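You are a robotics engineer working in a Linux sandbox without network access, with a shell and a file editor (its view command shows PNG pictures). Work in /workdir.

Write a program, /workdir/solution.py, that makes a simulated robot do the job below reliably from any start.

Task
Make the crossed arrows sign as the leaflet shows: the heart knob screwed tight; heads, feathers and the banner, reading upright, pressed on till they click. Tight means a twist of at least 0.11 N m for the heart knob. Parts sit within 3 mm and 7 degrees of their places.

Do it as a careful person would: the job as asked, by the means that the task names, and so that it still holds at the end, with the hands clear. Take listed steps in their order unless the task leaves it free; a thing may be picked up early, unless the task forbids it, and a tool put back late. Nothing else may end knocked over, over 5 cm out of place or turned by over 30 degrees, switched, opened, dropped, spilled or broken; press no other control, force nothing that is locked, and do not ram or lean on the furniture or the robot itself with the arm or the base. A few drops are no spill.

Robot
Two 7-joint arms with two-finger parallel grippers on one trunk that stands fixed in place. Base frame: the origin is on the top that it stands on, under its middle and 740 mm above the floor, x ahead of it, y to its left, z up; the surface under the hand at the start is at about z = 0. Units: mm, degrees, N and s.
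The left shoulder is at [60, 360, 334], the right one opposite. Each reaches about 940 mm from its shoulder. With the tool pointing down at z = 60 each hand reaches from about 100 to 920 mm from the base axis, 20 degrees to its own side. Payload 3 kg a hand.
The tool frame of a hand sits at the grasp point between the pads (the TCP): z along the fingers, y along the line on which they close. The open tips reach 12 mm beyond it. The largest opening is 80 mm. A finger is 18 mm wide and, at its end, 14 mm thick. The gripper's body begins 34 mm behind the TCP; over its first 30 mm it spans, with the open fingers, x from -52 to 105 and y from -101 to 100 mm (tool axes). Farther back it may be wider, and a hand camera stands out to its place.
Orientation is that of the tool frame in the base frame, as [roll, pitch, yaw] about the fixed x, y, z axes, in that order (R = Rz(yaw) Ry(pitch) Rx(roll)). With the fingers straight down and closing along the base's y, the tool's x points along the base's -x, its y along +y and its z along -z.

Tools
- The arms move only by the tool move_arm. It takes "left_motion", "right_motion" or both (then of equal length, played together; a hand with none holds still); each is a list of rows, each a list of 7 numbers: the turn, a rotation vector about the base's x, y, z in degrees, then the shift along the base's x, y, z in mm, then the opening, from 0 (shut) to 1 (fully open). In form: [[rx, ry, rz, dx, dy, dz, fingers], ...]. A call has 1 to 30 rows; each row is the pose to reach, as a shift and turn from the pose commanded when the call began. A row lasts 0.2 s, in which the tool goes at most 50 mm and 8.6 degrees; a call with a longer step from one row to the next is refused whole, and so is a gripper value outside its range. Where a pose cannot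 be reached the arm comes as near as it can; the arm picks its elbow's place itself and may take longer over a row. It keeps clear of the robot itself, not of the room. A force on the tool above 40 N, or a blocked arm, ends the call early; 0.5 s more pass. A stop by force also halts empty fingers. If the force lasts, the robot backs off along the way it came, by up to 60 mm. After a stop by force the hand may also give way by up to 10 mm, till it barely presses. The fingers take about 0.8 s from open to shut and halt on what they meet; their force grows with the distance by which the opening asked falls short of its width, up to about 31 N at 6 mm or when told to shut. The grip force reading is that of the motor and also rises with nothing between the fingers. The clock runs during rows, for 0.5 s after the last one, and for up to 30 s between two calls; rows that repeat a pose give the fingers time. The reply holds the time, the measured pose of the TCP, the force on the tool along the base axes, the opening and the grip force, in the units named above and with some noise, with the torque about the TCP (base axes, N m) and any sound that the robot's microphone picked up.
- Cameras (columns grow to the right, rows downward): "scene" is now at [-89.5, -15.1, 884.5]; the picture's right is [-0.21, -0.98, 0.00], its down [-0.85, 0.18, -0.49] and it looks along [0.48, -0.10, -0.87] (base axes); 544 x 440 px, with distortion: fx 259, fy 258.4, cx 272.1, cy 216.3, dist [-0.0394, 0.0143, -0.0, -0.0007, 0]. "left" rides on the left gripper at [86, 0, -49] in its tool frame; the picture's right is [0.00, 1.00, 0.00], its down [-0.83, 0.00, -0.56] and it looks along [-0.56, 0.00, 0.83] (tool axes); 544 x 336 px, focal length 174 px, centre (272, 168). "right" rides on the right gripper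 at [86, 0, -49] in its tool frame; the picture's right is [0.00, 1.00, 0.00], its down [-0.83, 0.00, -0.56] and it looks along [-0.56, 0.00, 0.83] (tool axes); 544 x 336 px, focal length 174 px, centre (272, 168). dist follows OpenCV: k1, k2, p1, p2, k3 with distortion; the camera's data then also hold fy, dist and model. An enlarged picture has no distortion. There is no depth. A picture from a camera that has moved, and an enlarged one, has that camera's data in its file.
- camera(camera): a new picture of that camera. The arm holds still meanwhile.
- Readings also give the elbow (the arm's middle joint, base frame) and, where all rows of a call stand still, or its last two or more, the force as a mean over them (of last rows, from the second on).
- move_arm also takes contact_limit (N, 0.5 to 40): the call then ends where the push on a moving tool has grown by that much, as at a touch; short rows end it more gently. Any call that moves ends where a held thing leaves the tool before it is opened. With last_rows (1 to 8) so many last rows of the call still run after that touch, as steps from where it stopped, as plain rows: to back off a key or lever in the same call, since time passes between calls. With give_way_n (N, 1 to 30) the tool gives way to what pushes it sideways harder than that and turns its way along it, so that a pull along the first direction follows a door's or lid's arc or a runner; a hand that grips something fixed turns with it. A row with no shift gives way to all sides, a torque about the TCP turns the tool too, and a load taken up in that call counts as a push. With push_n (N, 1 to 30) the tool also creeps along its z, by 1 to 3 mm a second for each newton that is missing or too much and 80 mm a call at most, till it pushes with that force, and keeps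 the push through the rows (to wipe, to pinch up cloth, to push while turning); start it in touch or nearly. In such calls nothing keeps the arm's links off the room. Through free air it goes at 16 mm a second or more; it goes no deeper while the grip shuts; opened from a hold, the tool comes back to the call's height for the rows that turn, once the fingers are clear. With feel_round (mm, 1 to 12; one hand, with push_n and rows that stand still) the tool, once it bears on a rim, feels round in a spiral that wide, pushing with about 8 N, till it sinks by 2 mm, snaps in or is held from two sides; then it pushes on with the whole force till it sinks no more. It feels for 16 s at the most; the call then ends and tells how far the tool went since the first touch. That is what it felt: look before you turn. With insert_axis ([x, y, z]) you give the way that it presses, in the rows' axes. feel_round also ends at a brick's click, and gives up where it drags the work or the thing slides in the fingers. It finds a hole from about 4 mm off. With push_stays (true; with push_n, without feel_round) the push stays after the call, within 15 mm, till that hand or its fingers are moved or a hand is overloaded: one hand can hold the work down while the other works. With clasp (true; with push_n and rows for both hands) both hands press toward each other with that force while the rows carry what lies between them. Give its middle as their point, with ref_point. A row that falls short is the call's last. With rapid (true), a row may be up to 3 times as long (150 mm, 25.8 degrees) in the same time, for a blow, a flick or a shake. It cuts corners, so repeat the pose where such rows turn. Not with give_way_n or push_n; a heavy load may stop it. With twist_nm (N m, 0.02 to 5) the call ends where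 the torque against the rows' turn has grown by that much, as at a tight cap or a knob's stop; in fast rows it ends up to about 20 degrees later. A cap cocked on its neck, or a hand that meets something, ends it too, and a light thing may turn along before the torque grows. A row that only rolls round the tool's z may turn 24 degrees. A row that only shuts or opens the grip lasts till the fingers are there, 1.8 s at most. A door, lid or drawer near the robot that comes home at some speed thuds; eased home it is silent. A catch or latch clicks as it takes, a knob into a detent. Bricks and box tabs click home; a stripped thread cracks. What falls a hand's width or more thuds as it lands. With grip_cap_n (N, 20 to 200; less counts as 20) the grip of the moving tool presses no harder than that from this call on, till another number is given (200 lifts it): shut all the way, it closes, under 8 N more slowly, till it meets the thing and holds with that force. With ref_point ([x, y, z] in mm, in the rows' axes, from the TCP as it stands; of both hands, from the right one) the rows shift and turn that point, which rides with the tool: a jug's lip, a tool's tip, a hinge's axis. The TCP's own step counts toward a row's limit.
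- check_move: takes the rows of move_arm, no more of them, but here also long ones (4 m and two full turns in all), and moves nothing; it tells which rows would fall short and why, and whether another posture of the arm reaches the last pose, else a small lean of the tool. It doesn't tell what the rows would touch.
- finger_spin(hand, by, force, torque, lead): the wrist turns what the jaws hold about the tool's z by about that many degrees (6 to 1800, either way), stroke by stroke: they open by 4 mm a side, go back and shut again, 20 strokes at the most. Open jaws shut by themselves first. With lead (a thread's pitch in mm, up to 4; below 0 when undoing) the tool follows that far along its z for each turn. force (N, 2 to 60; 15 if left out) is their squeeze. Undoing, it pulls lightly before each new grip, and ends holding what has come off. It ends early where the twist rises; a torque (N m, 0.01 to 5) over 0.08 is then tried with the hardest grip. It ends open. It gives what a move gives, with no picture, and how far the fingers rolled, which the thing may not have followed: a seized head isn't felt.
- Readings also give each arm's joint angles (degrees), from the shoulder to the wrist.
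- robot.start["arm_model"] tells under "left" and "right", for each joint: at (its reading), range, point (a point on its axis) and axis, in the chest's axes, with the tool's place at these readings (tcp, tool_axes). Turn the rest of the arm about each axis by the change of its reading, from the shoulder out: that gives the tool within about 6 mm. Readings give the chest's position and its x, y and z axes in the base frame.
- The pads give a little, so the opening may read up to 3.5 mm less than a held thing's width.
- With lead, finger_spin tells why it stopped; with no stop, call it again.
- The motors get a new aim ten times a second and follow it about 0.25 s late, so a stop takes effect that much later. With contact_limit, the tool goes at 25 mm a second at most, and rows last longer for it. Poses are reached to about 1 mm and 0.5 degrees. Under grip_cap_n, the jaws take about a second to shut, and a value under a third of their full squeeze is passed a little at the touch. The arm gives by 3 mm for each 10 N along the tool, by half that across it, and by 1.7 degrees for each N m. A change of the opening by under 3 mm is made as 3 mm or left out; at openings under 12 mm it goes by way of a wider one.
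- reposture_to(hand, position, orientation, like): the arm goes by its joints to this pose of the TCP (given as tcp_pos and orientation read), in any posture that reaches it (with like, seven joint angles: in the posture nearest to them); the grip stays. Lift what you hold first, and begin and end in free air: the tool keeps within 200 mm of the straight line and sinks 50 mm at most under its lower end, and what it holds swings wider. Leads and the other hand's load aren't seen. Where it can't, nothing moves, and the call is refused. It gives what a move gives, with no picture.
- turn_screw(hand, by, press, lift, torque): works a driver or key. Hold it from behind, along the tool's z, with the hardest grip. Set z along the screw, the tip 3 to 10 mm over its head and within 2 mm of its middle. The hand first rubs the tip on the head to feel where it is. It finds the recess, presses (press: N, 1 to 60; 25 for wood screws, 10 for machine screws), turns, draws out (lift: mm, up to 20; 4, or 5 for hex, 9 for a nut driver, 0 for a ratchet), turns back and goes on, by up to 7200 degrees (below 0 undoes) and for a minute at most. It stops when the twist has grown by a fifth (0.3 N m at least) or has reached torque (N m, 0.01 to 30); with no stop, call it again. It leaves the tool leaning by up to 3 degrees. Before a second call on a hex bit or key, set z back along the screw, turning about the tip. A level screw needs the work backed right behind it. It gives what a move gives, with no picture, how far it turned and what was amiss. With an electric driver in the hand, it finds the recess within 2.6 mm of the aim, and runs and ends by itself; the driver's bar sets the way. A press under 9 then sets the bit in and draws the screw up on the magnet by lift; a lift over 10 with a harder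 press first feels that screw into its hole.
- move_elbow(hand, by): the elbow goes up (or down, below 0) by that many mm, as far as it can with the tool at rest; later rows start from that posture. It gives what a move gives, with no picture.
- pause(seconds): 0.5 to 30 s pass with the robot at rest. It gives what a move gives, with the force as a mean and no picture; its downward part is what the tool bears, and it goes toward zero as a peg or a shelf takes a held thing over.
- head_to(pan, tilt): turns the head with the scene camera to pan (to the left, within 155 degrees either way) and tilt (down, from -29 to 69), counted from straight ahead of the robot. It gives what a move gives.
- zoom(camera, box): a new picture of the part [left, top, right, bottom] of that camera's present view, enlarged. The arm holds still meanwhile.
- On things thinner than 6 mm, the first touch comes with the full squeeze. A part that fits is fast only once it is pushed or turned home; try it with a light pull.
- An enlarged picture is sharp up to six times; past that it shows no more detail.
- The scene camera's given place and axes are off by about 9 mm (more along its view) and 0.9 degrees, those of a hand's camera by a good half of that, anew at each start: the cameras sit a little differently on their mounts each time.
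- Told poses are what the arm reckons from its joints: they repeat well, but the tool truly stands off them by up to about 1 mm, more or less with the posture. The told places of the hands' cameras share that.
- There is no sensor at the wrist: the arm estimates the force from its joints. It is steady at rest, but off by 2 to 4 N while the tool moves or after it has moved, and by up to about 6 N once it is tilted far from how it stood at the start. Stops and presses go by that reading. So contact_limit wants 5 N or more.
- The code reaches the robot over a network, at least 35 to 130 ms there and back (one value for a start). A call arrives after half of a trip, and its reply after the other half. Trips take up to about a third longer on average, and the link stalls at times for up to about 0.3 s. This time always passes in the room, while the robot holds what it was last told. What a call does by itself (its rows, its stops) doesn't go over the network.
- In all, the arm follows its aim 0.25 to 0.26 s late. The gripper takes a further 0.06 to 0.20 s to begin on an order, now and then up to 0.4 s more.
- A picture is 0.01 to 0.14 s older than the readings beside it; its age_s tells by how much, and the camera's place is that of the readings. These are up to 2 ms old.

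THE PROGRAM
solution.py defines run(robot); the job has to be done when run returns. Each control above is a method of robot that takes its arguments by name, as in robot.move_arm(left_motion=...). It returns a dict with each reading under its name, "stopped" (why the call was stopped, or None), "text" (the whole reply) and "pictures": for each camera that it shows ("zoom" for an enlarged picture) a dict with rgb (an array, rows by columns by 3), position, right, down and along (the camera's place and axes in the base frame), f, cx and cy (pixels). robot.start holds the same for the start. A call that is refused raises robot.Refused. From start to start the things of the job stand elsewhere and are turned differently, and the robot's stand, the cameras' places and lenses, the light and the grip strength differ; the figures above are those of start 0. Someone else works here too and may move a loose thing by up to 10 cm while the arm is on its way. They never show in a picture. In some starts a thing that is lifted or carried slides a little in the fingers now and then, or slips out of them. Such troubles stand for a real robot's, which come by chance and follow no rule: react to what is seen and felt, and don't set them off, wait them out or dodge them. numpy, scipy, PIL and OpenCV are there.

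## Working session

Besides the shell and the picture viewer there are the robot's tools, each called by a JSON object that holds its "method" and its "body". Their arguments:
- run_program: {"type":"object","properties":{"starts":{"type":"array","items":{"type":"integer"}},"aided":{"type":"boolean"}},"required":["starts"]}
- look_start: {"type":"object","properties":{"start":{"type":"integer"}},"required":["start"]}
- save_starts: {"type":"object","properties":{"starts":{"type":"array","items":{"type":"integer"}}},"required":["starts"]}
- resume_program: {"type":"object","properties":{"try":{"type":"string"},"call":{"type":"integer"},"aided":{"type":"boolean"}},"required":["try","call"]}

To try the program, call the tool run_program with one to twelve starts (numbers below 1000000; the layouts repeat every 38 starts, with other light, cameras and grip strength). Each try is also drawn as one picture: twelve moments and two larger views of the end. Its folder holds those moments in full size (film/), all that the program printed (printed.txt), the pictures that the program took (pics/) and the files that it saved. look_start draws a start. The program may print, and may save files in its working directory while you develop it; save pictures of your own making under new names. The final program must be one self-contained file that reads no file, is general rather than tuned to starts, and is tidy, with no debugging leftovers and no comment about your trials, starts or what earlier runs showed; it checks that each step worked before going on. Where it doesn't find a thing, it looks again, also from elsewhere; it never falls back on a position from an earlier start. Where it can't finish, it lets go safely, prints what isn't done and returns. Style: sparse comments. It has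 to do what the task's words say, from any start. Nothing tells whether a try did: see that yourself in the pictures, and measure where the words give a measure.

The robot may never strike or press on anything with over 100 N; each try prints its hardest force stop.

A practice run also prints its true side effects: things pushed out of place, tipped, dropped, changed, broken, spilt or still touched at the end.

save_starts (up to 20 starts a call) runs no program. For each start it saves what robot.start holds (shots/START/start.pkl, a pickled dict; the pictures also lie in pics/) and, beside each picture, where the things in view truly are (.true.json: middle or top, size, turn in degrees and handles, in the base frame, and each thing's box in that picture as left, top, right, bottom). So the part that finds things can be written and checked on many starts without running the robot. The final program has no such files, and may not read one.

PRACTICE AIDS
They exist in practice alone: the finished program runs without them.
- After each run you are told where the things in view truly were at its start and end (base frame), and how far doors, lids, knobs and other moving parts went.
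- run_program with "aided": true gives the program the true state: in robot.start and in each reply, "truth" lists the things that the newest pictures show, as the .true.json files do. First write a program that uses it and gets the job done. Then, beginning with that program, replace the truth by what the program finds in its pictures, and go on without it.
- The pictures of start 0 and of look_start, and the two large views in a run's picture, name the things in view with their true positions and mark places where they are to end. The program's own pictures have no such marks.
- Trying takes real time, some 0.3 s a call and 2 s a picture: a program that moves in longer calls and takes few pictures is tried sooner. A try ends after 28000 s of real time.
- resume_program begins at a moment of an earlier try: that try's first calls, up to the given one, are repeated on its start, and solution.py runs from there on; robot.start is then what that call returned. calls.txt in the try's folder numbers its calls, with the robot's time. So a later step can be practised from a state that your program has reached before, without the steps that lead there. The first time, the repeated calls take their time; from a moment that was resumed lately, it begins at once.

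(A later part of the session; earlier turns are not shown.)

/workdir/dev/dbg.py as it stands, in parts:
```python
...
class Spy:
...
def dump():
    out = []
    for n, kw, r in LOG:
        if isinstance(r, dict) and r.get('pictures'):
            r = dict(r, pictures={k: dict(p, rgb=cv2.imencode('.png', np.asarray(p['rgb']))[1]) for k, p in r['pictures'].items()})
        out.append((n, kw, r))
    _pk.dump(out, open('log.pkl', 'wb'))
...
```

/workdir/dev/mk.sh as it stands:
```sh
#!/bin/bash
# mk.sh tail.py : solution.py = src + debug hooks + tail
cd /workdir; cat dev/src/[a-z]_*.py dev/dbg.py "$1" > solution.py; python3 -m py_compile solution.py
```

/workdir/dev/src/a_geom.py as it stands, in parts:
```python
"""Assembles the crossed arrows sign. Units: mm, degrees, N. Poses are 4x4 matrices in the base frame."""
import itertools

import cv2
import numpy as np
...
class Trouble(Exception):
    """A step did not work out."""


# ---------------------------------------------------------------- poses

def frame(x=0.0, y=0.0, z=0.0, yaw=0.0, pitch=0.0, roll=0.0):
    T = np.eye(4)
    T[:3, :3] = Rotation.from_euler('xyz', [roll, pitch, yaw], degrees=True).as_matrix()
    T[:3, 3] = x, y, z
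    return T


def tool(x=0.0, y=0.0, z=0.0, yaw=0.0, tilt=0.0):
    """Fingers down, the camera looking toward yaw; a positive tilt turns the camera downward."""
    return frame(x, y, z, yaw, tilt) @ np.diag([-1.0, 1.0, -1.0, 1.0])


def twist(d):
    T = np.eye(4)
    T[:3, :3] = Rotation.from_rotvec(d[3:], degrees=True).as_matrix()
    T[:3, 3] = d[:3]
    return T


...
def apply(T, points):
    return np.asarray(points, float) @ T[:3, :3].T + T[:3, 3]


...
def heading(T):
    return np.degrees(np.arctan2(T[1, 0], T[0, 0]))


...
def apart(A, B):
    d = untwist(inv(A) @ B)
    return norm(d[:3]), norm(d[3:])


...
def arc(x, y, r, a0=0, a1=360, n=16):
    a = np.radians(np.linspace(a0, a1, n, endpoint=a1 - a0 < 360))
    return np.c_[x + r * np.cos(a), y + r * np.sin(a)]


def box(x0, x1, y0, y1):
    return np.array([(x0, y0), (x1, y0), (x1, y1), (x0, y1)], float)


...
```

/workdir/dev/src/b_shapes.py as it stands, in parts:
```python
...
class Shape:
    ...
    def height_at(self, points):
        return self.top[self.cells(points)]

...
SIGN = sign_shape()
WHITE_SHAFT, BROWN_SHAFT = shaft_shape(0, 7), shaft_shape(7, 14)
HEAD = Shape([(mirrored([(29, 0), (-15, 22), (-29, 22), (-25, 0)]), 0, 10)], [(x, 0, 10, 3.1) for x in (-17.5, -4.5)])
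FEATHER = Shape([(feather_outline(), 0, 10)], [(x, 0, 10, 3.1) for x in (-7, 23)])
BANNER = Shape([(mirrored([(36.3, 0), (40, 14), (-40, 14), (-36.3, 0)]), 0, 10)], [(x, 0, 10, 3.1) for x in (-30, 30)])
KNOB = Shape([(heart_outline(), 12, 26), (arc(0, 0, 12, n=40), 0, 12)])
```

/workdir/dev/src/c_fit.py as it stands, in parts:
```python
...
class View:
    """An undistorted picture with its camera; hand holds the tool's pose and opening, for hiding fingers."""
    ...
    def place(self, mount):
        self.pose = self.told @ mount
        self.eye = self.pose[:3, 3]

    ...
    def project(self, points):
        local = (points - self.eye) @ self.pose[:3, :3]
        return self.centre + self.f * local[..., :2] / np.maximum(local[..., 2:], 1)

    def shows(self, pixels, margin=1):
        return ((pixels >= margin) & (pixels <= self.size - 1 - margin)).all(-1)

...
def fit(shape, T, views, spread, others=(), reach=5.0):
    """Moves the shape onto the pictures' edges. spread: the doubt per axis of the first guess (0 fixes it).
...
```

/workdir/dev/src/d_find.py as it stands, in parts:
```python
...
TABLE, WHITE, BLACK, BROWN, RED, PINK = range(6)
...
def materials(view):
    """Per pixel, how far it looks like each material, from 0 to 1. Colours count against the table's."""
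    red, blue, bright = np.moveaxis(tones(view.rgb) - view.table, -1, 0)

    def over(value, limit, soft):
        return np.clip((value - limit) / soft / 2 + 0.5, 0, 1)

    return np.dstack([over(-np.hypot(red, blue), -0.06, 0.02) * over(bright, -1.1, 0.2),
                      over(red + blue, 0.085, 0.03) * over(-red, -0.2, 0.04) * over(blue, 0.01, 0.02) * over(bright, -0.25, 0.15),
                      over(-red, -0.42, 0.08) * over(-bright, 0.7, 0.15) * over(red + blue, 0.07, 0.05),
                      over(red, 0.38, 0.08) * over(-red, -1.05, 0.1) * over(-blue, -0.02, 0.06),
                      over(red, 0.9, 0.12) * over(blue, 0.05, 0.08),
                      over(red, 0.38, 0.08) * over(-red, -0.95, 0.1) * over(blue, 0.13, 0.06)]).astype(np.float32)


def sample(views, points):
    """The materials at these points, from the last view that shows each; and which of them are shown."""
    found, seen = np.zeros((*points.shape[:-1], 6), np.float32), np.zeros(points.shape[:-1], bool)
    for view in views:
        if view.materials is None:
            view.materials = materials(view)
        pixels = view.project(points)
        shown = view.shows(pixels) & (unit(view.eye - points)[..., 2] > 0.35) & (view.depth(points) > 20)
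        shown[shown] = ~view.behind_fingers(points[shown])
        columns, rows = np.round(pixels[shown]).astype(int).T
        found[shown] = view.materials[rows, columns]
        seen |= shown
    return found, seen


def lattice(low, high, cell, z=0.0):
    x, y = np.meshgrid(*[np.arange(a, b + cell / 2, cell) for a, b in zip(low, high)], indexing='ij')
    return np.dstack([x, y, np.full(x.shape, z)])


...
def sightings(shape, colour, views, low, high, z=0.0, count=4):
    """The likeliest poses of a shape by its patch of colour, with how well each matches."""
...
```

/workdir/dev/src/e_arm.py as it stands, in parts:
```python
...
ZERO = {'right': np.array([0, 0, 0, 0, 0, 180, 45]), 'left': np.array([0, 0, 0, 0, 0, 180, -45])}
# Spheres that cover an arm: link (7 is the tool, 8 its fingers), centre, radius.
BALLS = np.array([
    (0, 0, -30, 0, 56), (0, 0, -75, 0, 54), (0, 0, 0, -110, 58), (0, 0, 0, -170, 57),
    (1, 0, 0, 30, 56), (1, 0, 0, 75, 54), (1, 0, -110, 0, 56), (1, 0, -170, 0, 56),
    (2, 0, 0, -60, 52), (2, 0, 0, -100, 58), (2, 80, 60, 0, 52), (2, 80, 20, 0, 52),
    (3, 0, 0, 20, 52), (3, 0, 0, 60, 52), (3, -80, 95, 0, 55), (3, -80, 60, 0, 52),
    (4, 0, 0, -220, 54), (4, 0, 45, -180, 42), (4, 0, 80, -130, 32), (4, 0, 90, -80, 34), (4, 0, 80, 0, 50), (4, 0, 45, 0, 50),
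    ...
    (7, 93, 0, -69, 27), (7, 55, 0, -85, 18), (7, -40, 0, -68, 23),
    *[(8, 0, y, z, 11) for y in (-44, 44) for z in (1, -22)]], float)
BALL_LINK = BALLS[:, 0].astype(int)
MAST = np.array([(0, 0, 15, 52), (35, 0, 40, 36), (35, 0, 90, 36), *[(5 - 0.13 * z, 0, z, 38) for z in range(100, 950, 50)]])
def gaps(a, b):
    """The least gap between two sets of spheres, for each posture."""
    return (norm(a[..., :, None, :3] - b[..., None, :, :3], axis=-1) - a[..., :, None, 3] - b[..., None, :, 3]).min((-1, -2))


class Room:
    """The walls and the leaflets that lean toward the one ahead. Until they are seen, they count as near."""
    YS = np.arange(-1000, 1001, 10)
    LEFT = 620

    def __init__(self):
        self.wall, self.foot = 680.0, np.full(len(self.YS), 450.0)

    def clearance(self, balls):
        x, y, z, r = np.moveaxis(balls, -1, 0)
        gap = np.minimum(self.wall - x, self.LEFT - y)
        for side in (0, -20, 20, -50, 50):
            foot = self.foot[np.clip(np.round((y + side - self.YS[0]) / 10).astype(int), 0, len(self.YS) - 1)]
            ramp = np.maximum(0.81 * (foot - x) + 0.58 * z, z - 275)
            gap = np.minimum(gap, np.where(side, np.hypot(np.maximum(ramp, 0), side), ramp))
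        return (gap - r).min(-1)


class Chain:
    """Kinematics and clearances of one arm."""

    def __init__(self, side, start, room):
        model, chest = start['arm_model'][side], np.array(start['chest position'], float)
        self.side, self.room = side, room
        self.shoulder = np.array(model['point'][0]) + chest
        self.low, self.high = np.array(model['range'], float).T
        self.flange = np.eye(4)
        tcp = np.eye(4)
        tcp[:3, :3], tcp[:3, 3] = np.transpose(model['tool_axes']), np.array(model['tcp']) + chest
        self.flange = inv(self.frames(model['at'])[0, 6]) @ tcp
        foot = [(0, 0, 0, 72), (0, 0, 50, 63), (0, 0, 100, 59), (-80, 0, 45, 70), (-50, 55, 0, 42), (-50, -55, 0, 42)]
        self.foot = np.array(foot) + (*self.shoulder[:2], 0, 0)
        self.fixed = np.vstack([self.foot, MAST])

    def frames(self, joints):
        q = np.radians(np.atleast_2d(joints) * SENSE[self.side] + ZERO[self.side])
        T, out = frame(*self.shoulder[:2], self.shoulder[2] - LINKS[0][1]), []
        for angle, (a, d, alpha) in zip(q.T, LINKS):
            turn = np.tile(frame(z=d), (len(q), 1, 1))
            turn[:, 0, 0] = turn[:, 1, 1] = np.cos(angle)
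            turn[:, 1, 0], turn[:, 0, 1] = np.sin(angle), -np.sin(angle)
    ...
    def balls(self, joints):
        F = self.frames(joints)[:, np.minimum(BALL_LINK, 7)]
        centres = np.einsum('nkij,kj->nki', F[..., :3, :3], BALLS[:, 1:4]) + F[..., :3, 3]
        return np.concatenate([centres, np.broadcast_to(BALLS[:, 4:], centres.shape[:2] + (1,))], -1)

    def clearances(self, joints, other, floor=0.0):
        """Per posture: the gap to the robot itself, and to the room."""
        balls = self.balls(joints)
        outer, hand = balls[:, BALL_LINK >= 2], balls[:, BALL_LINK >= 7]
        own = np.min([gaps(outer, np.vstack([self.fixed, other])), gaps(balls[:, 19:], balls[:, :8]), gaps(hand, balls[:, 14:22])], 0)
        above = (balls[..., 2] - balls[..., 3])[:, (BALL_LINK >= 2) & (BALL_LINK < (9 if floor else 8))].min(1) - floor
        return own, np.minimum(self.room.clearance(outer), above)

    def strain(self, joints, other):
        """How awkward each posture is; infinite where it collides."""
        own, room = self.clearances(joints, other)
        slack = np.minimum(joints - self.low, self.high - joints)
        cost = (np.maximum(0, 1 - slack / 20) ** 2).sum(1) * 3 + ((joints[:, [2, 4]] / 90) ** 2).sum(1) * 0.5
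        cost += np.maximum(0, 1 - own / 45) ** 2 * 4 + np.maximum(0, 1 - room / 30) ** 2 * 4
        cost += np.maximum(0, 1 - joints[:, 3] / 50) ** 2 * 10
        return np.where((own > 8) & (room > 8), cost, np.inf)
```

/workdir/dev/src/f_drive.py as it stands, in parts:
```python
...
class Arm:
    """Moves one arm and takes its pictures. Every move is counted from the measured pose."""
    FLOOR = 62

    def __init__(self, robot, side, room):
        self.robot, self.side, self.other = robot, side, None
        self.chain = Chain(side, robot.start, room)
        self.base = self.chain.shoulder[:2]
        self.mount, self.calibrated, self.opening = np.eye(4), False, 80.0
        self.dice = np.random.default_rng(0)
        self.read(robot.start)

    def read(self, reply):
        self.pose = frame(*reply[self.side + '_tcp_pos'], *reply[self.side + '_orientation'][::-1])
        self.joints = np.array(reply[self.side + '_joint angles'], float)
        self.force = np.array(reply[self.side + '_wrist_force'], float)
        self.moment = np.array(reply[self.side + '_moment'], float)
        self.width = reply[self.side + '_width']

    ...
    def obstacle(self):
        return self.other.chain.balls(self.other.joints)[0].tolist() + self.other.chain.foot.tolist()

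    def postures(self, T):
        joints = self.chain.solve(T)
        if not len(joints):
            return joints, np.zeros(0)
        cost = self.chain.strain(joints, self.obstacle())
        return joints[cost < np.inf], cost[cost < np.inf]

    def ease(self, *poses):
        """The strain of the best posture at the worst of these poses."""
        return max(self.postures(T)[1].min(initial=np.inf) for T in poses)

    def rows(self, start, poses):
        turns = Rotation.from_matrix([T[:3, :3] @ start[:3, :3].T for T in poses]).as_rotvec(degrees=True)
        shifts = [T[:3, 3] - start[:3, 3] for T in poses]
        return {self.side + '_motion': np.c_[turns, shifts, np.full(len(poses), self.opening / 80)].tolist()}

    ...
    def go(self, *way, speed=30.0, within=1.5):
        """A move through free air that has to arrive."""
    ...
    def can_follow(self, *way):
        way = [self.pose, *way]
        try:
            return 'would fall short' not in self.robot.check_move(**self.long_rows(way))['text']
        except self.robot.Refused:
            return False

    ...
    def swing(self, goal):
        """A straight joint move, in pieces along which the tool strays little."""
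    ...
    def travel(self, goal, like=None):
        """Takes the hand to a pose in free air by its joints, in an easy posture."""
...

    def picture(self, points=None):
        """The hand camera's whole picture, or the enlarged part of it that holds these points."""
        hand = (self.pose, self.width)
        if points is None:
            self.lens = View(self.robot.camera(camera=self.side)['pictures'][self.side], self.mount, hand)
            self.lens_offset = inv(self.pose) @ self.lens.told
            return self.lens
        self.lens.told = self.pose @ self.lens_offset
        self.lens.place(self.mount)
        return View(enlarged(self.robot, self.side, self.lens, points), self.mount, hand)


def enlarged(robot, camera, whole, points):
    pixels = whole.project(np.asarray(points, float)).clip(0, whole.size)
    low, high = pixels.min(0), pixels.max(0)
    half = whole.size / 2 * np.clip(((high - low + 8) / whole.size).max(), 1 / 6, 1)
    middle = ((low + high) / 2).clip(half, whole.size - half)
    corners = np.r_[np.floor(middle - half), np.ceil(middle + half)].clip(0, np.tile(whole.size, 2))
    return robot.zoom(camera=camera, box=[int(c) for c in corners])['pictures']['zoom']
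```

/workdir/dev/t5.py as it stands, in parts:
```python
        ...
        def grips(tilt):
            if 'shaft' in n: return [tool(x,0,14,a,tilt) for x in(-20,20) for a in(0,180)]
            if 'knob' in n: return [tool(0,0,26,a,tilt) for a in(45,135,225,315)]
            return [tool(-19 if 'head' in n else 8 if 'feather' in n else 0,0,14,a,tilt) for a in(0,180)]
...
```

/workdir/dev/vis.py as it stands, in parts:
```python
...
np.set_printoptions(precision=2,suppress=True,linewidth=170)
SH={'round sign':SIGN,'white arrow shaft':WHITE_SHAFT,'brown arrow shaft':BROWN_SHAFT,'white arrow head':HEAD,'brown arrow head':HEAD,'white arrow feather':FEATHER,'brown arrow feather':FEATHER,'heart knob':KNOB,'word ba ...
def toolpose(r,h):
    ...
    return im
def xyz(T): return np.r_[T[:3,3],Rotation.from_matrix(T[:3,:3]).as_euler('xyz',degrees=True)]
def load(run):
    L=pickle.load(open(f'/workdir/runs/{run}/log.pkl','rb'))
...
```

```bash
cd /workdir; python3 - <<'E'
p='/workdir/dev/src/d_find.py'; s=open(p).read()
s=s.replace("over(red, 0.38, 0.08) * over(-red, -0.95, 0.1) * over(blue, 0.13, 0.06)])","over(red, 0.3, 0.06) * over(-red, -0.95, 0.1) * over(blue, 0.1, 0.05)])")
s=s.replace("def sample(views, points):","def sample(views, points, steep=0.35):").replace("[..., 2] > 0.35)","[..., 2] > steep)")
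s+='''

def sign_turn(T, views, mounted):
    """Turns a centred sign pose so that its pegs and what is mounted on it lie where they are seen."""
    turns = np.array([T @ frame(yaw=yaw) for yaw in np.arange(0, 360, 1.5)])

    def materials_at(points):
        return sample(views, np.einsum('nij,kj->nki', turns[:, :3, :3], points) + T[:3, 3])

    pegs = [(x + dx, y + dy, 22.5) for x, y, *_ in SIGN.pegs[:-1] for dx, dy in arc(0, 0, 1.5, n=5)]
    found, seen = materials_at(np.array(pegs))
    evidence = 6 * np.where(seen, 1 - found[..., PINK], 0.4).mean(1)
    for shape, colour, seat in mounted:
        points = lattice(shape.low, shape.high, 4).reshape(-1, 3)
        points[:, 2] = shape.height_at(points)
        found, seen = materials_at(apply(seat, points[points[:, 2] > 0]))
        evidence += 3 * np.where(seen, found[..., colour], 0.4).mean(1)
    return turns[ndimage.uniform_filter1d(evidence, 3, mode='wrap').argmax()]


def lettering(T, view):
    """Above 0 where the banner reads upright in this pose, below where upside down, and about 0 with no words."""
    pixels = view.project(apply(T, lattice((-23, -7), (23, 7), 0.5, 10))).astype(np.float32)
    ink = cv2.remap(view.rgb.mean(2), pixels, None, cv2.INTER_LINEAR)
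    x, y = np.moveaxis(lattice((-23, -7), (23, 7), 0.5)[..., :2], -1, 0)
    dark = (np.abs(x + 7.3) < 1.1) & (np.abs(y) < 3) | (np.abs(y - 3.8) < 0.9) & (np.abs(x + 8) < 11)
    return (ink[::-1, ::-1][dark].mean() - ink[dark].mean()) / (ink.mean() + 5)
'''
open(p,'w').write(s)

p='/workdir/dev/src/e_arm.py'; s=open(p).read()
a=s.index("class Room:"); b=s.index("class Chain:")
s=s[:a]+'''class Room:
    """The bare table, the walls, and the foot of the leaflets that lean toward the one ahead. Unseen, they count as near."""
    CELL, LEFT = 4.0, 620
    GRID = lattice((-40, -1000), (800, 640), CELL)

    def __init__(self):
        self.table = np.zeros(self.GRID.shape[:2], bool)
        self.wall, self.foot = 670.0, np.full(self.GRID.shape[1], 450.0)

    def cells(self, x, y):
        return tuple(np.round((value - first) / self.CELL).astype(int).clip(0, size - 1)
                     for value, first, size in zip((x, y), self.GRID[0, 0], self.table.shape))

    def bare(self, points):
        return self.table[self.cells(points[..., 0], points[..., 1])]

    def survey(self, views, doubt=30):
        self.table = sample(views, self.GRID)[0][..., TABLE] > 0.5
        far = (ndimage.binary_opening(self.table, np.ones((4, 4))) * self.GRID[..., 0]).max(0)
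        if (far > 400).any():
            wall = np.percentile(far[far > 400], 85)
            far = ndimage.median_filter(np.where(far > 400, far, wall), 13)
            self.wall, self.foot = wall - doubt - 10, ndimage.minimum_filter(far, int(2 * doubt / self.CELL)) - doubt

    def update(self, view):
        """Takes in a calibrated picture: the foot gives way as far as bare table is seen."""
        found, seen = sample([view], self.GRID, 0.5)
        self.table[seen] = found[seen, TABLE] > 0.5
        beyond = self.GRID[..., 0] > self.foot
        self.foot += self.CELL * (np.cumprod(~beyond | (seen & self.table), 0) * beyond).sum(0)
        self.wall = max(self.wall, ndimage.minimum_filter(self.foot, 25).max() - 10)

    def clearance(self, balls):
        x, y, z, r = np.moveaxis(balls, -1, 0)
        gap = np.minimum(self.wall - x, self.LEFT - y)
        for side in (0, -10, 10, -20, 20, -35, 35, -55, 55):
            ramp = np.maximum(0.81 * (self.foot[self.cells(x, y + side)[1]] - x) + 0.58 * z, z - 275)
            gap = np.minimum(gap, np.hypot(np.maximum(ramp, 0), side) if side else ramp)
        return (gap - r).min(-1)


'''+s[b:]
s=s.replace("link (7 is the tool, 8 its fingers)","link (7 is the tool, 8 its fingers, 9 its load)")
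s=s.replace("for z in (1, -22)]], float)","for z in (1, -22)], *[(9, 0, 0, 0, 0)] * 3], float)")
s=s.replace("(8, 0, y, z, 11) for y in (-44, 44)","(8, 0, y, z, 11) for y in (-36, 36)")
s=s.replace("""        self.fixed = np.vstack([self.foot, MAST])
""","""        self.spheres = BALLS[:, 1:].copy()

    def load(self, shape=None, in_hand=None):
        self.spheres[-3:] = 0
        if shape:
            reach = np.array([shape.low[0] + 16, 0, shape.high[0] - 16])
            self.spheres[-3:] = np.c_[apply(in_hand, np.c_[reach, [0] * 3, [7] * 3]), [shape.high[1] + 4] * 3]
""")
s=s.replace("F[..., :3, :3], BALLS[:, 1:4])","F[..., :3, :3], self.spheres[:, :3])").replace("np.broadcast_to(BALLS[:, 4:],","np.broadcast_to(self.spheres[:, 3:],")
a=s.index("        outer, hand = balls["); b=s.index("        above = ")
s=s[:a]+'''        outer, body = balls[:, BALL_LINK >= 2], balls[:, (BALL_LINK >= 2) & (BALL_LINK < 9)]
        own = np.min([gaps(body, np.vstack([self.foot, other])) - 31, gaps(body, MAST) + 10, gaps(balls[:, -3:], np.vstack([self.foot, MAST])),
                      gaps(balls[:, 19:], balls[:, :8]), gaps(balls[:, BALL_LINK >= 7], balls[:, 14:22])], 0)
'''+s[b:]
s=s.replace("np.maximum(0, 1 - own / 45) ** 2 * 4","np.maximum(0, 1 - own / 35) ** 2 * 4")
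open(p,'w').write(s)

p='/workdir/dev/src/f_drive.py'; s=open(p).read()
s=s.replace("def __init__(self, robot, side, room):\n        self.robot, self.side, self.other = robot, side, None","def __init__(self, robot, side, room, home):\n        self.robot, self.side, self.home, self.other = robot, side, home, None")
s=s.replace("""        self.read(robot.start)
""","""        self.read(robot.start)
        self.parked, self.table, self.lens = self.joints, None, None
""")
s=s.replace("return self.other.chain.balls(self.other.joints)[0].tolist() + self.other.chain.foot.tolist()",'"""The other arm, which stays parked while this one works."""\n        return np.vstack([self.other.chain.balls(self.other.parked)[0], self.other.chain.foot])')
a=s.index("    def ease("); b=s.index("    def rows(")
s=s[:a]+'''    def thread(self, poses, start=None):
        """The easiest run of postures through the poses, and its cost; infinite if there is none."""
        layers, before, total = [], start, np.zeros(1)
        for T in poses:
            joints, strain = self.postures(T)
            step = np.zeros((len(joints), 1)) if before is None else np.abs(joints[:, None] - np.atleast_2d(before)).max(2)
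            sums = np.where(step < 42, total + (step / 40) ** 2, np.inf)
            if not np.isfinite(sums).any():
                return np.inf, None
            layers.append((joints, sums.argmin(1)))
            before, total = joints, sums.min(1) + strain
        run, index = [], total.argmin()
        for joints, parents in layers[::-1]:
            run.insert(0, joints[index])
            index = parents[index]
        return total.min() / len(poses), run

    def ease(self, *poses):
        return self.thread(poses)[0]

    def course(self, first, last, start=None):
        """The easiest postures along the first poses, a level arc round the arm's base, and the last poses."""
        A, B = first[-1], last[0]
        ends = np.array([A[:2, 3], B[:2, 3]]) - self.base
        radii, bearings = norm(ends, axis=1), np.degrees(np.arctan2(ends[:, 1], ends[:, 0]))
        turn, best = heading(B @ inv(A)), (np.inf, None)
        for middle, spin in itertools.product((radii.mean(), 320, 420), (turn, turn - np.copysign(360, turn))):
            length = np.abs(radii - middle).sum() + np.radians(np.ptp(bearings)) * middle
            shares = np.linspace(0, 1, int(max(length / 35, abs(spin) / 15)) + 2)[1:-1]
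            way = [frame(yaw=spin * t) @ A for t in shares]
            for T, t in zip(way, shares):
                radius, bearing = np.interp(t, (0, 0.35, 0.65, 1), (radii[0], middle, middle, radii[1])), np.interp(t, (0, 1), bearings)
                T[:3, 3] = apply(frame(*self.base, yaw=bearing), (radius, 0, max(A[2, 3], B[2, 3])))
            cost, run = self.thread([*first, *way, *last], start)
            best = min(best, (cost + len(way) / 25, run), key=lambda option: option[0])
            if best[0] < 2:
                break
        return best

'''+s[b:]
a=s.index("    def picture("); b=s.index("def enlarged(")
s=s[:a]+'''    def carry(self, *last):
        """Takes the load, low and level, to the first of these poses, in a posture that suits the others."""
        mm, degrees = apart(self.pose, last[0])
        if mm < 40 and degrees < 20 and self.can_follow(*last):
            return self.go(last[0])
        run = self.course([self.pose], last, self.joints)[1]
        if run is None:
            raise Trouble(f'the {self.side} arm found no level way')
        run, other = run[1:len(run) - len(last) + 1], self.obstacle()

        def level(goal):
            joints = self.joints + np.linspace(0, 1, 15)[:, None] * (goal - self.joints)
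            path, (own, room) = self.chain.frames(joints)[:, 7], self.chain.clearances(joints, other)
            sag = path[:, 2, 3] - path[[0, -1], 2, 3].min()
            return -3 < sag.min() and sag.max() < 20 and np.ptp(path[:, 2, 2]) < 0.002 and min(own.min(), room.min()) > 8

        while run:
            count = next((n for n in range(min(len(run), 8), 1, -1) if level(run[n - 1])), 1)
            self.swing(run[count - 1])
            run = run[count:]

    def park(self):
        if max(apart(self.pose, self.home)) > 10:
            self.travel(self.home)
        self.parked = self.joints

    def picture(self, points=None):
        """The hand camera's whole picture, or the enlarged part of it that holds these points."""
        hand = (self.pose, self.width)
        if points is None:
            self.lens = View(self.robot.camera(camera=self.side)['pictures'][self.side], self.table, self.mount, hand)
            self.lens_offset, self.table = inv(self.pose) @ self.lens.told, self.lens.table
            if self.calibrated:
                self.chain.room.update(self.lens)
            return self.lens
        self.lens.told = self.pose @ self.lens_offset
        self.lens.place(self.mount)
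        return View(enlarged(self.robot, self.side, self.lens, points), self.table, self.mount, hand)


'''+s[b:]
open(p,'w').write(s)
E
cat > dev/src/g_look.py <<'E'


# ---------------------------------------------------------------- the kit, and where it is

class Thing:
    """A part of the kit. It belongs at seat, in its host's frame; spots are where along it the fingers may go."""

    def __init__(self, name, shape, colour, host=None, seat=None, spots=(), handles=()):
        self.name, self.shape, self.colour, self.host, self.seat = name, shape, colour, host, seat
        self.pose, self.mounted, self.doubts, self.handles = None, False, {}, handles
        self.grips = []
        for (x, yaw), tilt in itertools.product(spots, (0, 15, 30)):
            across = apply(frame(yaw=-yaw), shape.corners)[:, 1]
            height = 26 if shape is KNOB else 2 + 12 * np.cos(np.radians(tilt)) + 9 * np.sin(np.radians(tilt))
            pose = frame(x, yaw=yaw) @ tool(0, (across.min() + across.max()) / 2, height, 0, tilt)
            self.grips.append(Grip(pose, np.ptp(across), tilt))

    def goal(self):
        return self.host.pose @ self.seat


def kit():
    """The sign, and its parts in the leaflet's order."""
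    def both_ways(*places):
        return [(x, yaw) for x in places for yaw in (0, 180)]

    sign = Thing('sign', SIGN, PINK, handles=[(0, 70, 18), (70, 0, 18), (-70, 0, 18)])
    arrows = [('white', WHITE, WHITE_SHAFT, 45), ('brown', BROWN, BROWN_SHAFT, 135)]
    shafts = [Thing(f'{name} shaft', shape, colour, sign, frame(z=18, yaw=yaw), both_ways(-20, 20, -55, 55), [(-25, 0, 14), (25, 0, 14)])
              for name, colour, shape, yaw in arrows]
    knob = Thing('heart knob', KNOB, RED, sign, frame(z=38, yaw=42), [(0, yaw) for yaw in (45, 135, 225, 315)], [(0, 0, 26)])
    ends = [Thing(f'{name} {kind}', shape, colour, shaft, frame(x, 0, 14), both_ways(spot), [(spot / 2, 0, 10)])
            for kind, shape, x, spot in (('head', HEAD, 95.5, -20), ('feather', FEATHER, -85, 8))
            for (name, colour, _, _), shaft in zip(arrows, shafts)]
    banner = Thing('banner', BANNER, BLACK, sign, frame(0, -92, 18), both_ways(0), [(0, 0, 10)])
    return sign, [*shafts, knob, *ends, banner]


class Bench:
    """Keeps track of the room and the kit by the cameras."""
    LOW, HIGH = np.array([0, -950]), np.array([700, 500])

    def __init__(self, robot):
        self.robot, self.room = robot, Room()
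        self.sign, self.parts = kit()
        self.arms = [Arm(robot, 'right', self.room, tool(270, -835, 330, 114)), Arm(robot, 'left', self.room, tool(380, 450, 400))]
        self.arms[0].other, self.arms[1].other = self.arms[::-1]

    def assembly(self):
        return [self.sign] + [part for part in self.parts if part.mounted]

    def cover(self, thing):
        return [(other.shape, other.pose) for other in self.assembly() if other is not thing and other.pose is not None]

    def put(self, thing, pose):
        """Notes a thing's pose; what is mounted on it goes along."""
        for part in self.parts:
            if part.mounted and part.host is thing:
                self.put(part, pose @ inv(thing.pose) @ part.pose)
        thing.pose = pose

    def match(self, thing, guess, views, loose):
        """The best fit near a rough guess, over the turns that its outline leaves open."""
        spread = (10, 10, 4 * loose, loose, loose, 10)
        if thing is self.sign:
            mounted = [(part.shape, part.colour, inv(thing.pose) @ part.pose) for part in self.assembly()[1:]]
            guess = sign_turn(fit(SIGN, guess, views, (*spread[:5], 0), reach=8)[0], views, mounted)
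            return fit(SIGN, guess, views, (*spread[:5], 2), [(shape, guess @ seat) for shape, _, seat in mounted], 4)
        turns = (0, 180) if thing.shape.radius > 80 else (0, -15, 15) if thing.shape is KNOB else (0,)
        T, score = max((fit(thing.shape, guess @ frame(yaw=turn), views, spread, self.cover(thing), 7) for turn in turns), key=lambda found: found[1])
        if thing.shape is BANNER:
            view = max(views, key=lambda view: view.shows(view.project(apply(T, BANNER.corners))).sum())
            T = T @ frame(yaw=180 * (lettering(T, view) < 0))
        return T, score

    def recognise(self, thing, views, low=LOW, high=HIGH, arm=None):
        """Looks for a thing in these pictures, and closer with the arm's camera. True if it is found."""
        best, loose = 1.3, 0.0 if arm and arm.calibrated else 1.0
        taken = [other.pose[:2, 3] for other in self.parts if other.mounted and other is not thing and other.shape is thing.shape]
        found = None
        for guess, patch in sightings(thing.shape, thing.colour, views, low, high):
            if patch + 1 < best or patch < (0.4 if thing is self.sign else 0.55) or any(norm(guess[:2, 3] - at) < 25 for at in taken):
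                continue
            close = [arm.picture(apply(guess, thing.shape.corners * (1.25, 1.25, 1)))] if arm else views
            T, score = self.match(thing, guess, close, loose)
            print('   saw', thing.name, xyz(T), round(patch, 2), round(score, 2))  # DEBUG
            if patch + score + 0.4 * (thing is self.sign) > best:
                best, found = patch + score + 0.4 * (thing is self.sign), T
            if patch + score > 1.55:
                break
        if found is not None:
            self.put(thing, frame(*found[:2, 3], 0, heading(found)))
        return found is not None

    def observe(self, arm, thing, radius=130):
        """Finds a thing anew near its last place, from where the arm is."""
        around = thing.pose[:2, 3]
        reach = radius + thing.shape.radius
        return self.recognise(thing, [arm.picture()], around - reach, around + reach, arm)

    def survey(self, things):
        """Looks over the whole table with the scene camera and the parked right hand. Returns what is not found."""
        for arm in sorted(self.arms, key=lambda arm: np.allclose(arm.joints, arm.parked, atol=1)):
            arm.park()
        self.robot.head_to(pan=-15, tilt=62)
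        whole = View(self.robot.camera(camera='scene')['pictures']['scene'])
        views = [View(enlarged(self.robot, 'scene', whole, np.c_[box(x, x + 395, y, y + 340), np.zeros(4)]), whole.table)
                 for x in (0, 395) for y in (-930, -590, -250, 90)]
        if not self.room.table.any():
            self.room.survey([whole, *views])
        missing = [thing for thing in things if not self.recognise(thing, views)]
        if missing:
            view = self.arms[0].picture()
            missing = [thing for thing in missing if not self.recognise(thing, [view], arm=self.arms[0])]
        return missing

    def use(self, arm):
        arm.other.park()
        return arm

    def vantages(self, point, height, arms=None):
        """Poses from which a hand camera sees this point well, the easiest first."""
        options = []
        for arm, yaw, back in itertools.product(arms or self.arms, range(0, 360, 30), (0.3, 0.7)):
            T = frame(*point, yaw=yaw) @ tool(50 - back * height, 0, height)
            options.append((arm.ease(T) + 2 * back + 2 * (not arm.calibrated) + max(apart(arm.pose, T)) / 400, arm, T))
        return [option[1:] for option in sorted(options, key=lambda option: option[0]) if option[0] < np.inf]

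    def inspect(self, thing, tries=3):
        """Goes to look at a thing's last place from a few sides. True if it is found there."""
        used = []
        for arm, T in self.vantages(thing.pose[:2, 3], 190):
            if len(used) < tries and all(apart(T, other)[1] > 80 for other in used):
                used.append(T)
                try:
                    self.use(arm).travel(T)
                except Trouble:
                    continue
                if self.observe(arm, thing, 200):
                    return True
        return False

    def search(self, thing):
        """Looks near the last place, then over the whole table, then from above patch by patch."""
        if thing.pose is not None and self.inspect(thing) or not self.survey([thing]):
            return
        for x, y in itertools.product((200, 480), (-520, -780, -260, 0, 260)):
            for arm, T in self.vantages((x, y), 290)[:1]:
                self.use(arm).travel(T)
                if self.recognise(thing, [arm.picture()], arm=arm):
                    return
        raise Trouble(f'the {thing.name} is nowhere to be seen')

    def calibrate(self, arm):
        """Finds how the hand camera really sits, from three sides of the sign."""
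        seen = []
        options = [frame(yaw=yaw) @ tool(-back, side, z) for yaw in range(0, 360, 30) for back, side, z in ((35, 40, 170), (70, -40, 210), (150, 0, 210))]
        for _ in range(7):
            poses = [frame(*self.sign.pose[:2, 3]) @ T for T in options]
            costs = [arm.ease(T) + norm(option[:2, 3]) / 100 + sum(4 * max(0, 1 - apart(T, view.hand[0])[1] / 110) for view, _ in seen)
                     for T, option in zip(poses, options)]
            if min(costs) == np.inf:
                break
            options.pop(int(np.argmin(costs)))
            self.use(arm).travel(poses[np.argmin(costs)])
            if not self.observe(arm, self.sign):
                seen = []
                self.search(self.sign)
                continue
            view = arm.picture(apply(self.sign.pose, SIGN.corners))
            T, score = self.match(self.sign, self.sign.pose, [view], 1.0)
            T, score = fit(SIGN, T, [view], (5, 5, 5, 1, 1, 1), self.cover(self.sign), 1.5)
            seen = seen[-2:] + [(view, T)] * int(score > 0.5)
            if len(seen) == 3 and self.solve_mount(arm, seen):
                return
        raise Trouble(f'the {arm.side} camera could not be calibrated')

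    def solve_mount(self, arm, seen):
        rim, guess = np.c_[arc(0, 0, 110, n=8), np.full(8, 18)], self.sign.pose

        def misses(p):
            sign = apply(guess @ frame(p[6], p[7], 0, p[8]), rim)
            off = [apply(view.told @ twist(p[:6]) @ inv(view.pose) @ T, rim) - sign for view, T in seen]
            return np.r_[np.ravel(off), p[:6] / (6, 6, 6, 0.7, 0.7, 0.7)]

        p = optimize.least_squares(misses, np.zeros(9)).x
        error = np.abs(misses(p)[:-6]).max()
        print('   mount', arm.side, p[:6].round(2), round(error, 2))  # DEBUG
        if error < 1.6:
            arm.mount, arm.calibrated = twist(p[:6]), True
            self.put(self.sign, guess @ frame(p[6], p[7], 0, p[8]))
            arm.picture()
        return arm.calibrated
E
python3 - <<'E'
p='/workdir/dev/src/a_geom.py'; s=open(p).read()
s=s.replace("import itertools\n","import itertools\nfrom collections import namedtuple\n").replace('''    """A step did not work out."""
''','''    """A step did not work out."""


Grip = namedtuple('Grip', 'pose width tilt')
''')
open(p,'w').write(s)
p='/workdir/dev/dbg.py'; s=open(p).read()
s+='''def xyz(T): return np.r_[T[:3,3],Rotation.from_matrix(T[:3,:3]).as_euler('xyz',degrees=True)]
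'''
open(p,'w').write(s)
E
cat > dev/x7.py <<'E'
def run(robot):
    robot=Spy(robot); b=Bench(robot)
    try:
        print('missing',[t.name for t in b.survey([b.sign,*b.parts])])
        print('wall',b.room.wall,b.room.foot[::20])
        b.calibrate(b.arms[0]); print(xyz(b.sign.pose))
        print('wall',b.room.wall,b.room.foot[::20])
    except Exception: _tb.print_exc()
    dump()
E
dev/mk.sh dev/x7.py
```

```text
(no output)
```

{"method": "run_program", "body": {"starts": [0,7]}}

```text
start 0: the program ran to its end; ended at 40 s after 28 calls; force stops 0; side effects: none; picture: runs/021_start0/film.png
truly, at the start (base frame, mm): round sign middle [332.0, -38.0, 21.0], turned -87.0 degrees; white arrow shaft middle [290.0, 140.0, 12.0], turned -166.0 degrees; brown arrow shaft middle [332.0, -218.0, 12.0], turned 2.0 degrees; white arrow head middle [196.0, -312.0, 5.0], turned -54.0 degrees; white arrow feather middle [543.0, 300.0, 5.0], turned -99.0 degrees; brown arrow head middle [256.0, 288.0, 5.0], turned 144.0 degrees; brown arrow feather middle [325.0, -429.0, 5.0], turned 17.0 degrees; heart knob middle [628.0, -403.0, 13.0], turned -134.0 degrees; word banner middle [343.0, -339.0, 5.0], turned 26.0 degrees; leaflet middle [628.0, -63.0, 133.0], turned -90.0 degrees; light switch rocker middle [734.0, -500.0, 453.0], turned to 7.0 degrees (shut -7.0, open 7.0)
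truly, at the end (base frame, mm): round sign middle [332.0, -38.0, 21.0], turned -87.0 degrees; white arrow shaft middle [290.0, 140.0, 12.0], turned -166.0 degrees; brown arrow shaft middle [332.0, -218.0, 12.0], turned 2.0 degrees; white arrow head middle [196.0, -312.0, 5.0], turned -54.0 degrees; white arrow feather middle [543.0, 300.0, 5.0], turned -99.0 degrees; brown arrow head middle [256.0, 288.0, 5.0], turned 144.0 degrees; brown arrow feather middle [325.0, -429.0, 5.0], turned 17.0 degrees; heart knob middle [628.0, -403.0, 13.0], turned -134.0 degrees; word banner middle [343.0, -339.0, 5.0], turned 26.0 degrees; leaflet middle [628.0, -63.0, 133.0], turned -90.0 degrees; pink long wedge block middle [428.0, 456.0, 9.0], turned 4.0 degrees; red short wedge block middle [421.0, 383.0, 9.0], turned -3.0 degrees; white square block middle [428.0, 527.0, 9.0], turned -176.0 degrees; red square block middle [283.0, 454.0, 9.0], turned -178.0 degrees; pink slim slant block middle [283.0, 381.0, 9.0], turned 4.0 degrees; teal wide slant block middle [283.0, 527.0, 9.0], turned -176.0 degrees
truly, parts that move: light switch rocker turns from -7 (shut) to 7 (open) degrees: 7 at the start, 7 to 7 on the way, 7 at the end
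   saw sign [337.8 -42.8  11.2  -0.2  -0.4 -87.8] 0.99 0.65
   saw white shaft [ 296.   135.4   12.7   -1.7   -0.3 -165.9] 0.89 0.92
   saw brown shaft [ 341.  -224.8    3.8   -1.9   -0.9    1.6] 0.73 0.77
   saw heart knob [ 647.6 -422.2   -2.2   -0.2    1.    -3.7] 1.0 0.5
   saw heart knob [442.3 380.4  -2.4   0.9  -0.1 172.1] 0.83 0.35
   saw heart knob [296.3 444.1  -0.2   0.4  -0.   93.4] 0.64 0.3
   saw white head [ 202.4 -317.7    6.9    0.3   -1.4  -54.9] 0.94 0.8
   saw brown head [ 329.3 -430.7    4.7    0.9    0.5  165.5] 0.87 0.43
   saw brown head [270.5 288.2  -3.7  -0.8   0.6 143.4] 0.84 0.9
   saw white feather [555.7 295.3   4.6   0.7   0.7 -98.6] 0.97 0.77
   saw brown feather [ 338.3 -439.8   -4.4   -0.8    3.9    8.8] 0.69 0.42
   saw banner [ 357.1 -350.9   -6.3   -1.3   -1.9   26.9] 0.78 0.95
   saw brown feather [ 323.4 -416.3   -4.2    0.5   -0.6   15.9] 0.59 0.88
missing []
wall 720.0 [730. 730. 730. 730. 730. 730. 726. 730. 722. 514. 514. 514. 518. 518. 518. 714. 730. 730. 730. 518. 518.]
   saw sign [324.7 -39.2  -2.3  -0.4   0.2 -87.8] 0.99 0.58
   saw sign [338.9 -37.4  -2.8   0.1  -0.3 -87.8] 0.98 0.64
   saw sign [331.  -30.2  -2.7   0.3   0.1 -87.8] 0.99 0.57
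   mount right [-2.7 -3.7 -6.3  0.2  0.4 -0.2] 0.43
[331.7 -38.2   0.    0.    0.  -87.4]
wall 720.0 [730. 730. 730. 730. 730. 730. 726. 730. 722. 514. 534. 534. 534. 534. 534. 714. 730. 730. 730. 518. 518.]

start 7: the program ran to its end; ended at 41 s after 30 calls; force stops 0; side effects: none; picture: runs/021_start7/film.png
truly, at the start (base frame, mm): round sign middle [325.0, -470.0, 21.0], turned -90.0 degrees; white arrow shaft middle [320.0, -297.0, 12.0], turned 0.0 degrees; brown arrow shaft middle [338.0, -642.0, 12.0], turned 10.0 degrees; white arrow head middle [188.0, -674.0, 5.0], turned 4.0 degrees; white arrow feather middle [392.0, -199.0, 5.0], turned -37.0 degrees; brown arrow head middle [228.0, -224.0, 5.0], turned 171.0 degrees; brown arrow feather middle [357.0, -842.0, 5.0], turned 15.0 degrees; heart knob middle [433.0, -752.0, 13.0], turned -164.0 degrees; word banner middle [88.0, -758.0, 5.0], turned -153.0 degrees; red short wedge block middle [372.0, -17.0, 9.0], turned -3.0 degrees; pink long wedge block middle [378.0, 56.0, 9.0], turned 4.0 degrees; white square block middle [378.0, 127.0, 9.0], turned -176.0 degrees; leaflet middle [565.0, -448.0, 133.0], turned -88.0 degrees
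truly, at the end (base frame, mm): round sign middle [325.0, -470.0, 21.0], turned -90.0 degrees; white arrow shaft middle [320.0, -297.0, 12.0], turned 0.0 degrees; brown arrow shaft middle [338.0, -642.0, 12.0], turned 10.0 degrees; white arrow head middle [188.0, -674.0, 5.0], turned 4.0 degrees; white arrow feather middle [392.0, -199.0, 5.0], turned -37.0 degrees; brown arrow head middle [228.0, -224.0, 5.0], turned 171.0 degrees; brown arrow feather middle [357.0, -842.0, 5.0], turned 15.0 degrees; heart knob middle [433.0, -752.0, 13.0], turned -164.0 degrees; word banner middle [88.0, -758.0, 5.0], turned -153.0 degrees; leaflet middle [565.0, -448.0, 133.0], turned -88.0 degrees; pink long wedge block middle [378.0, 481.0, 9.0], turned 177.0 degrees; leaflet middle [582.0, 305.0, 133.0], turned -90.0 degrees; pink slim slant block middle [378.0, 556.0, 9.0], turned 177.0 degrees; quilt frame middle [308.0, 305.0, 18.0], turned -90.0 degrees; teal wide slant block middle [378.0, 629.0, 9.0], turned 2.0 degrees; red short wedge block middle [226.0, 554.0, 9.0], turned -178.0 degrees
truly, parts that move: light switch rocker turns from -7 (shut) to 7 (open) degrees: 7 at the start, 7 to 7 on the way, 7 at the end
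   saw sign [ 328.2 -472.7   12.5   -0.1   -0.7  -89.7] 0.5 0.52
   saw white shaft [ 326.8 -306.9   -0.5  -14.7   -2.1    1.5] 0.85 0.82
   saw brown shaft [ 434.9 -633.1    7.2    3.     5.3 -164.3] 0.56 0.45
   saw heart knob [ 449.5 -771.8    0.5   -0.5    0.   -31.4] 0.95 0.46
   saw heart knob [377.9 -13.   -1.3  -1.2  -0.6 177.2] 0.84 0.42
   saw heart knob [227.5  52.5   0.4   1.   -0.6  49.6] 0.67 0.56
   saw white head [378.2 120.5  -3.   -1.3  -1.4 -88.4] 0.73 0.32
   saw white head [ 402.2 -216.4    0.9   -0.4    0.7  172. ] 0.62 0.33
   saw brown head [ 230.8 -229.6    1.     1.1    0.9  172. ] 0.83 0.86
   saw white feather [ 392.3 -199.7    9.4   -0.2   -0.9  -35.7] 0.95 0.78
   saw banner [  81.4 -791.2   -2.8   -0.8    0.1   28.2] 0.59 0.56
   saw banner [417.4 409.2  -7.2  -1.8  -0.1 -88.4] 0.57 0.36
   saw brown shaft [ 336.5 -637.7   -0.5    1.7   -0.2   10.1] 0.7 0.8
   saw white head [ 186.7 -670.7   -0.6    0.6    0.2    4.7] 0.98 0.76
   saw brown feather [ 356.5 -838.5   -2.3   -0.2   -0.9   15.1] 0.74 0.87
missing ['banner']
wall 660.0 [670. 670. 686. 558. 462. 458. 454. 450. 446. 446. 670. 670. 670. 666. 454. 454. 454. 450. 450. 450. 534.]
   saw sign [ 323.3 -468.2   -0.4    0.1    0.1  -90.2] 0.96 0.7
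   saw sign [ 323.6 -472.3   -0.3   -0.1   -0.2  -90.3] 0.92 0.74
   saw sign [ 326.4 -469.    -0.3    0.3   -0.1  -90.3] 0.97 0.73
   mount right [-0.6 -0.8 -1.5  0.2  0.1  0.2] 0.48
[ 324.5 -470.2    0.     0.     0.   -90.4]
wall 660.0 [670. 670. 686. 622. 578. 478. 474. 450. 470. 470. 670. 670. 670. 666. 454. 454. 454. 450. 450. 450. 534.]
```

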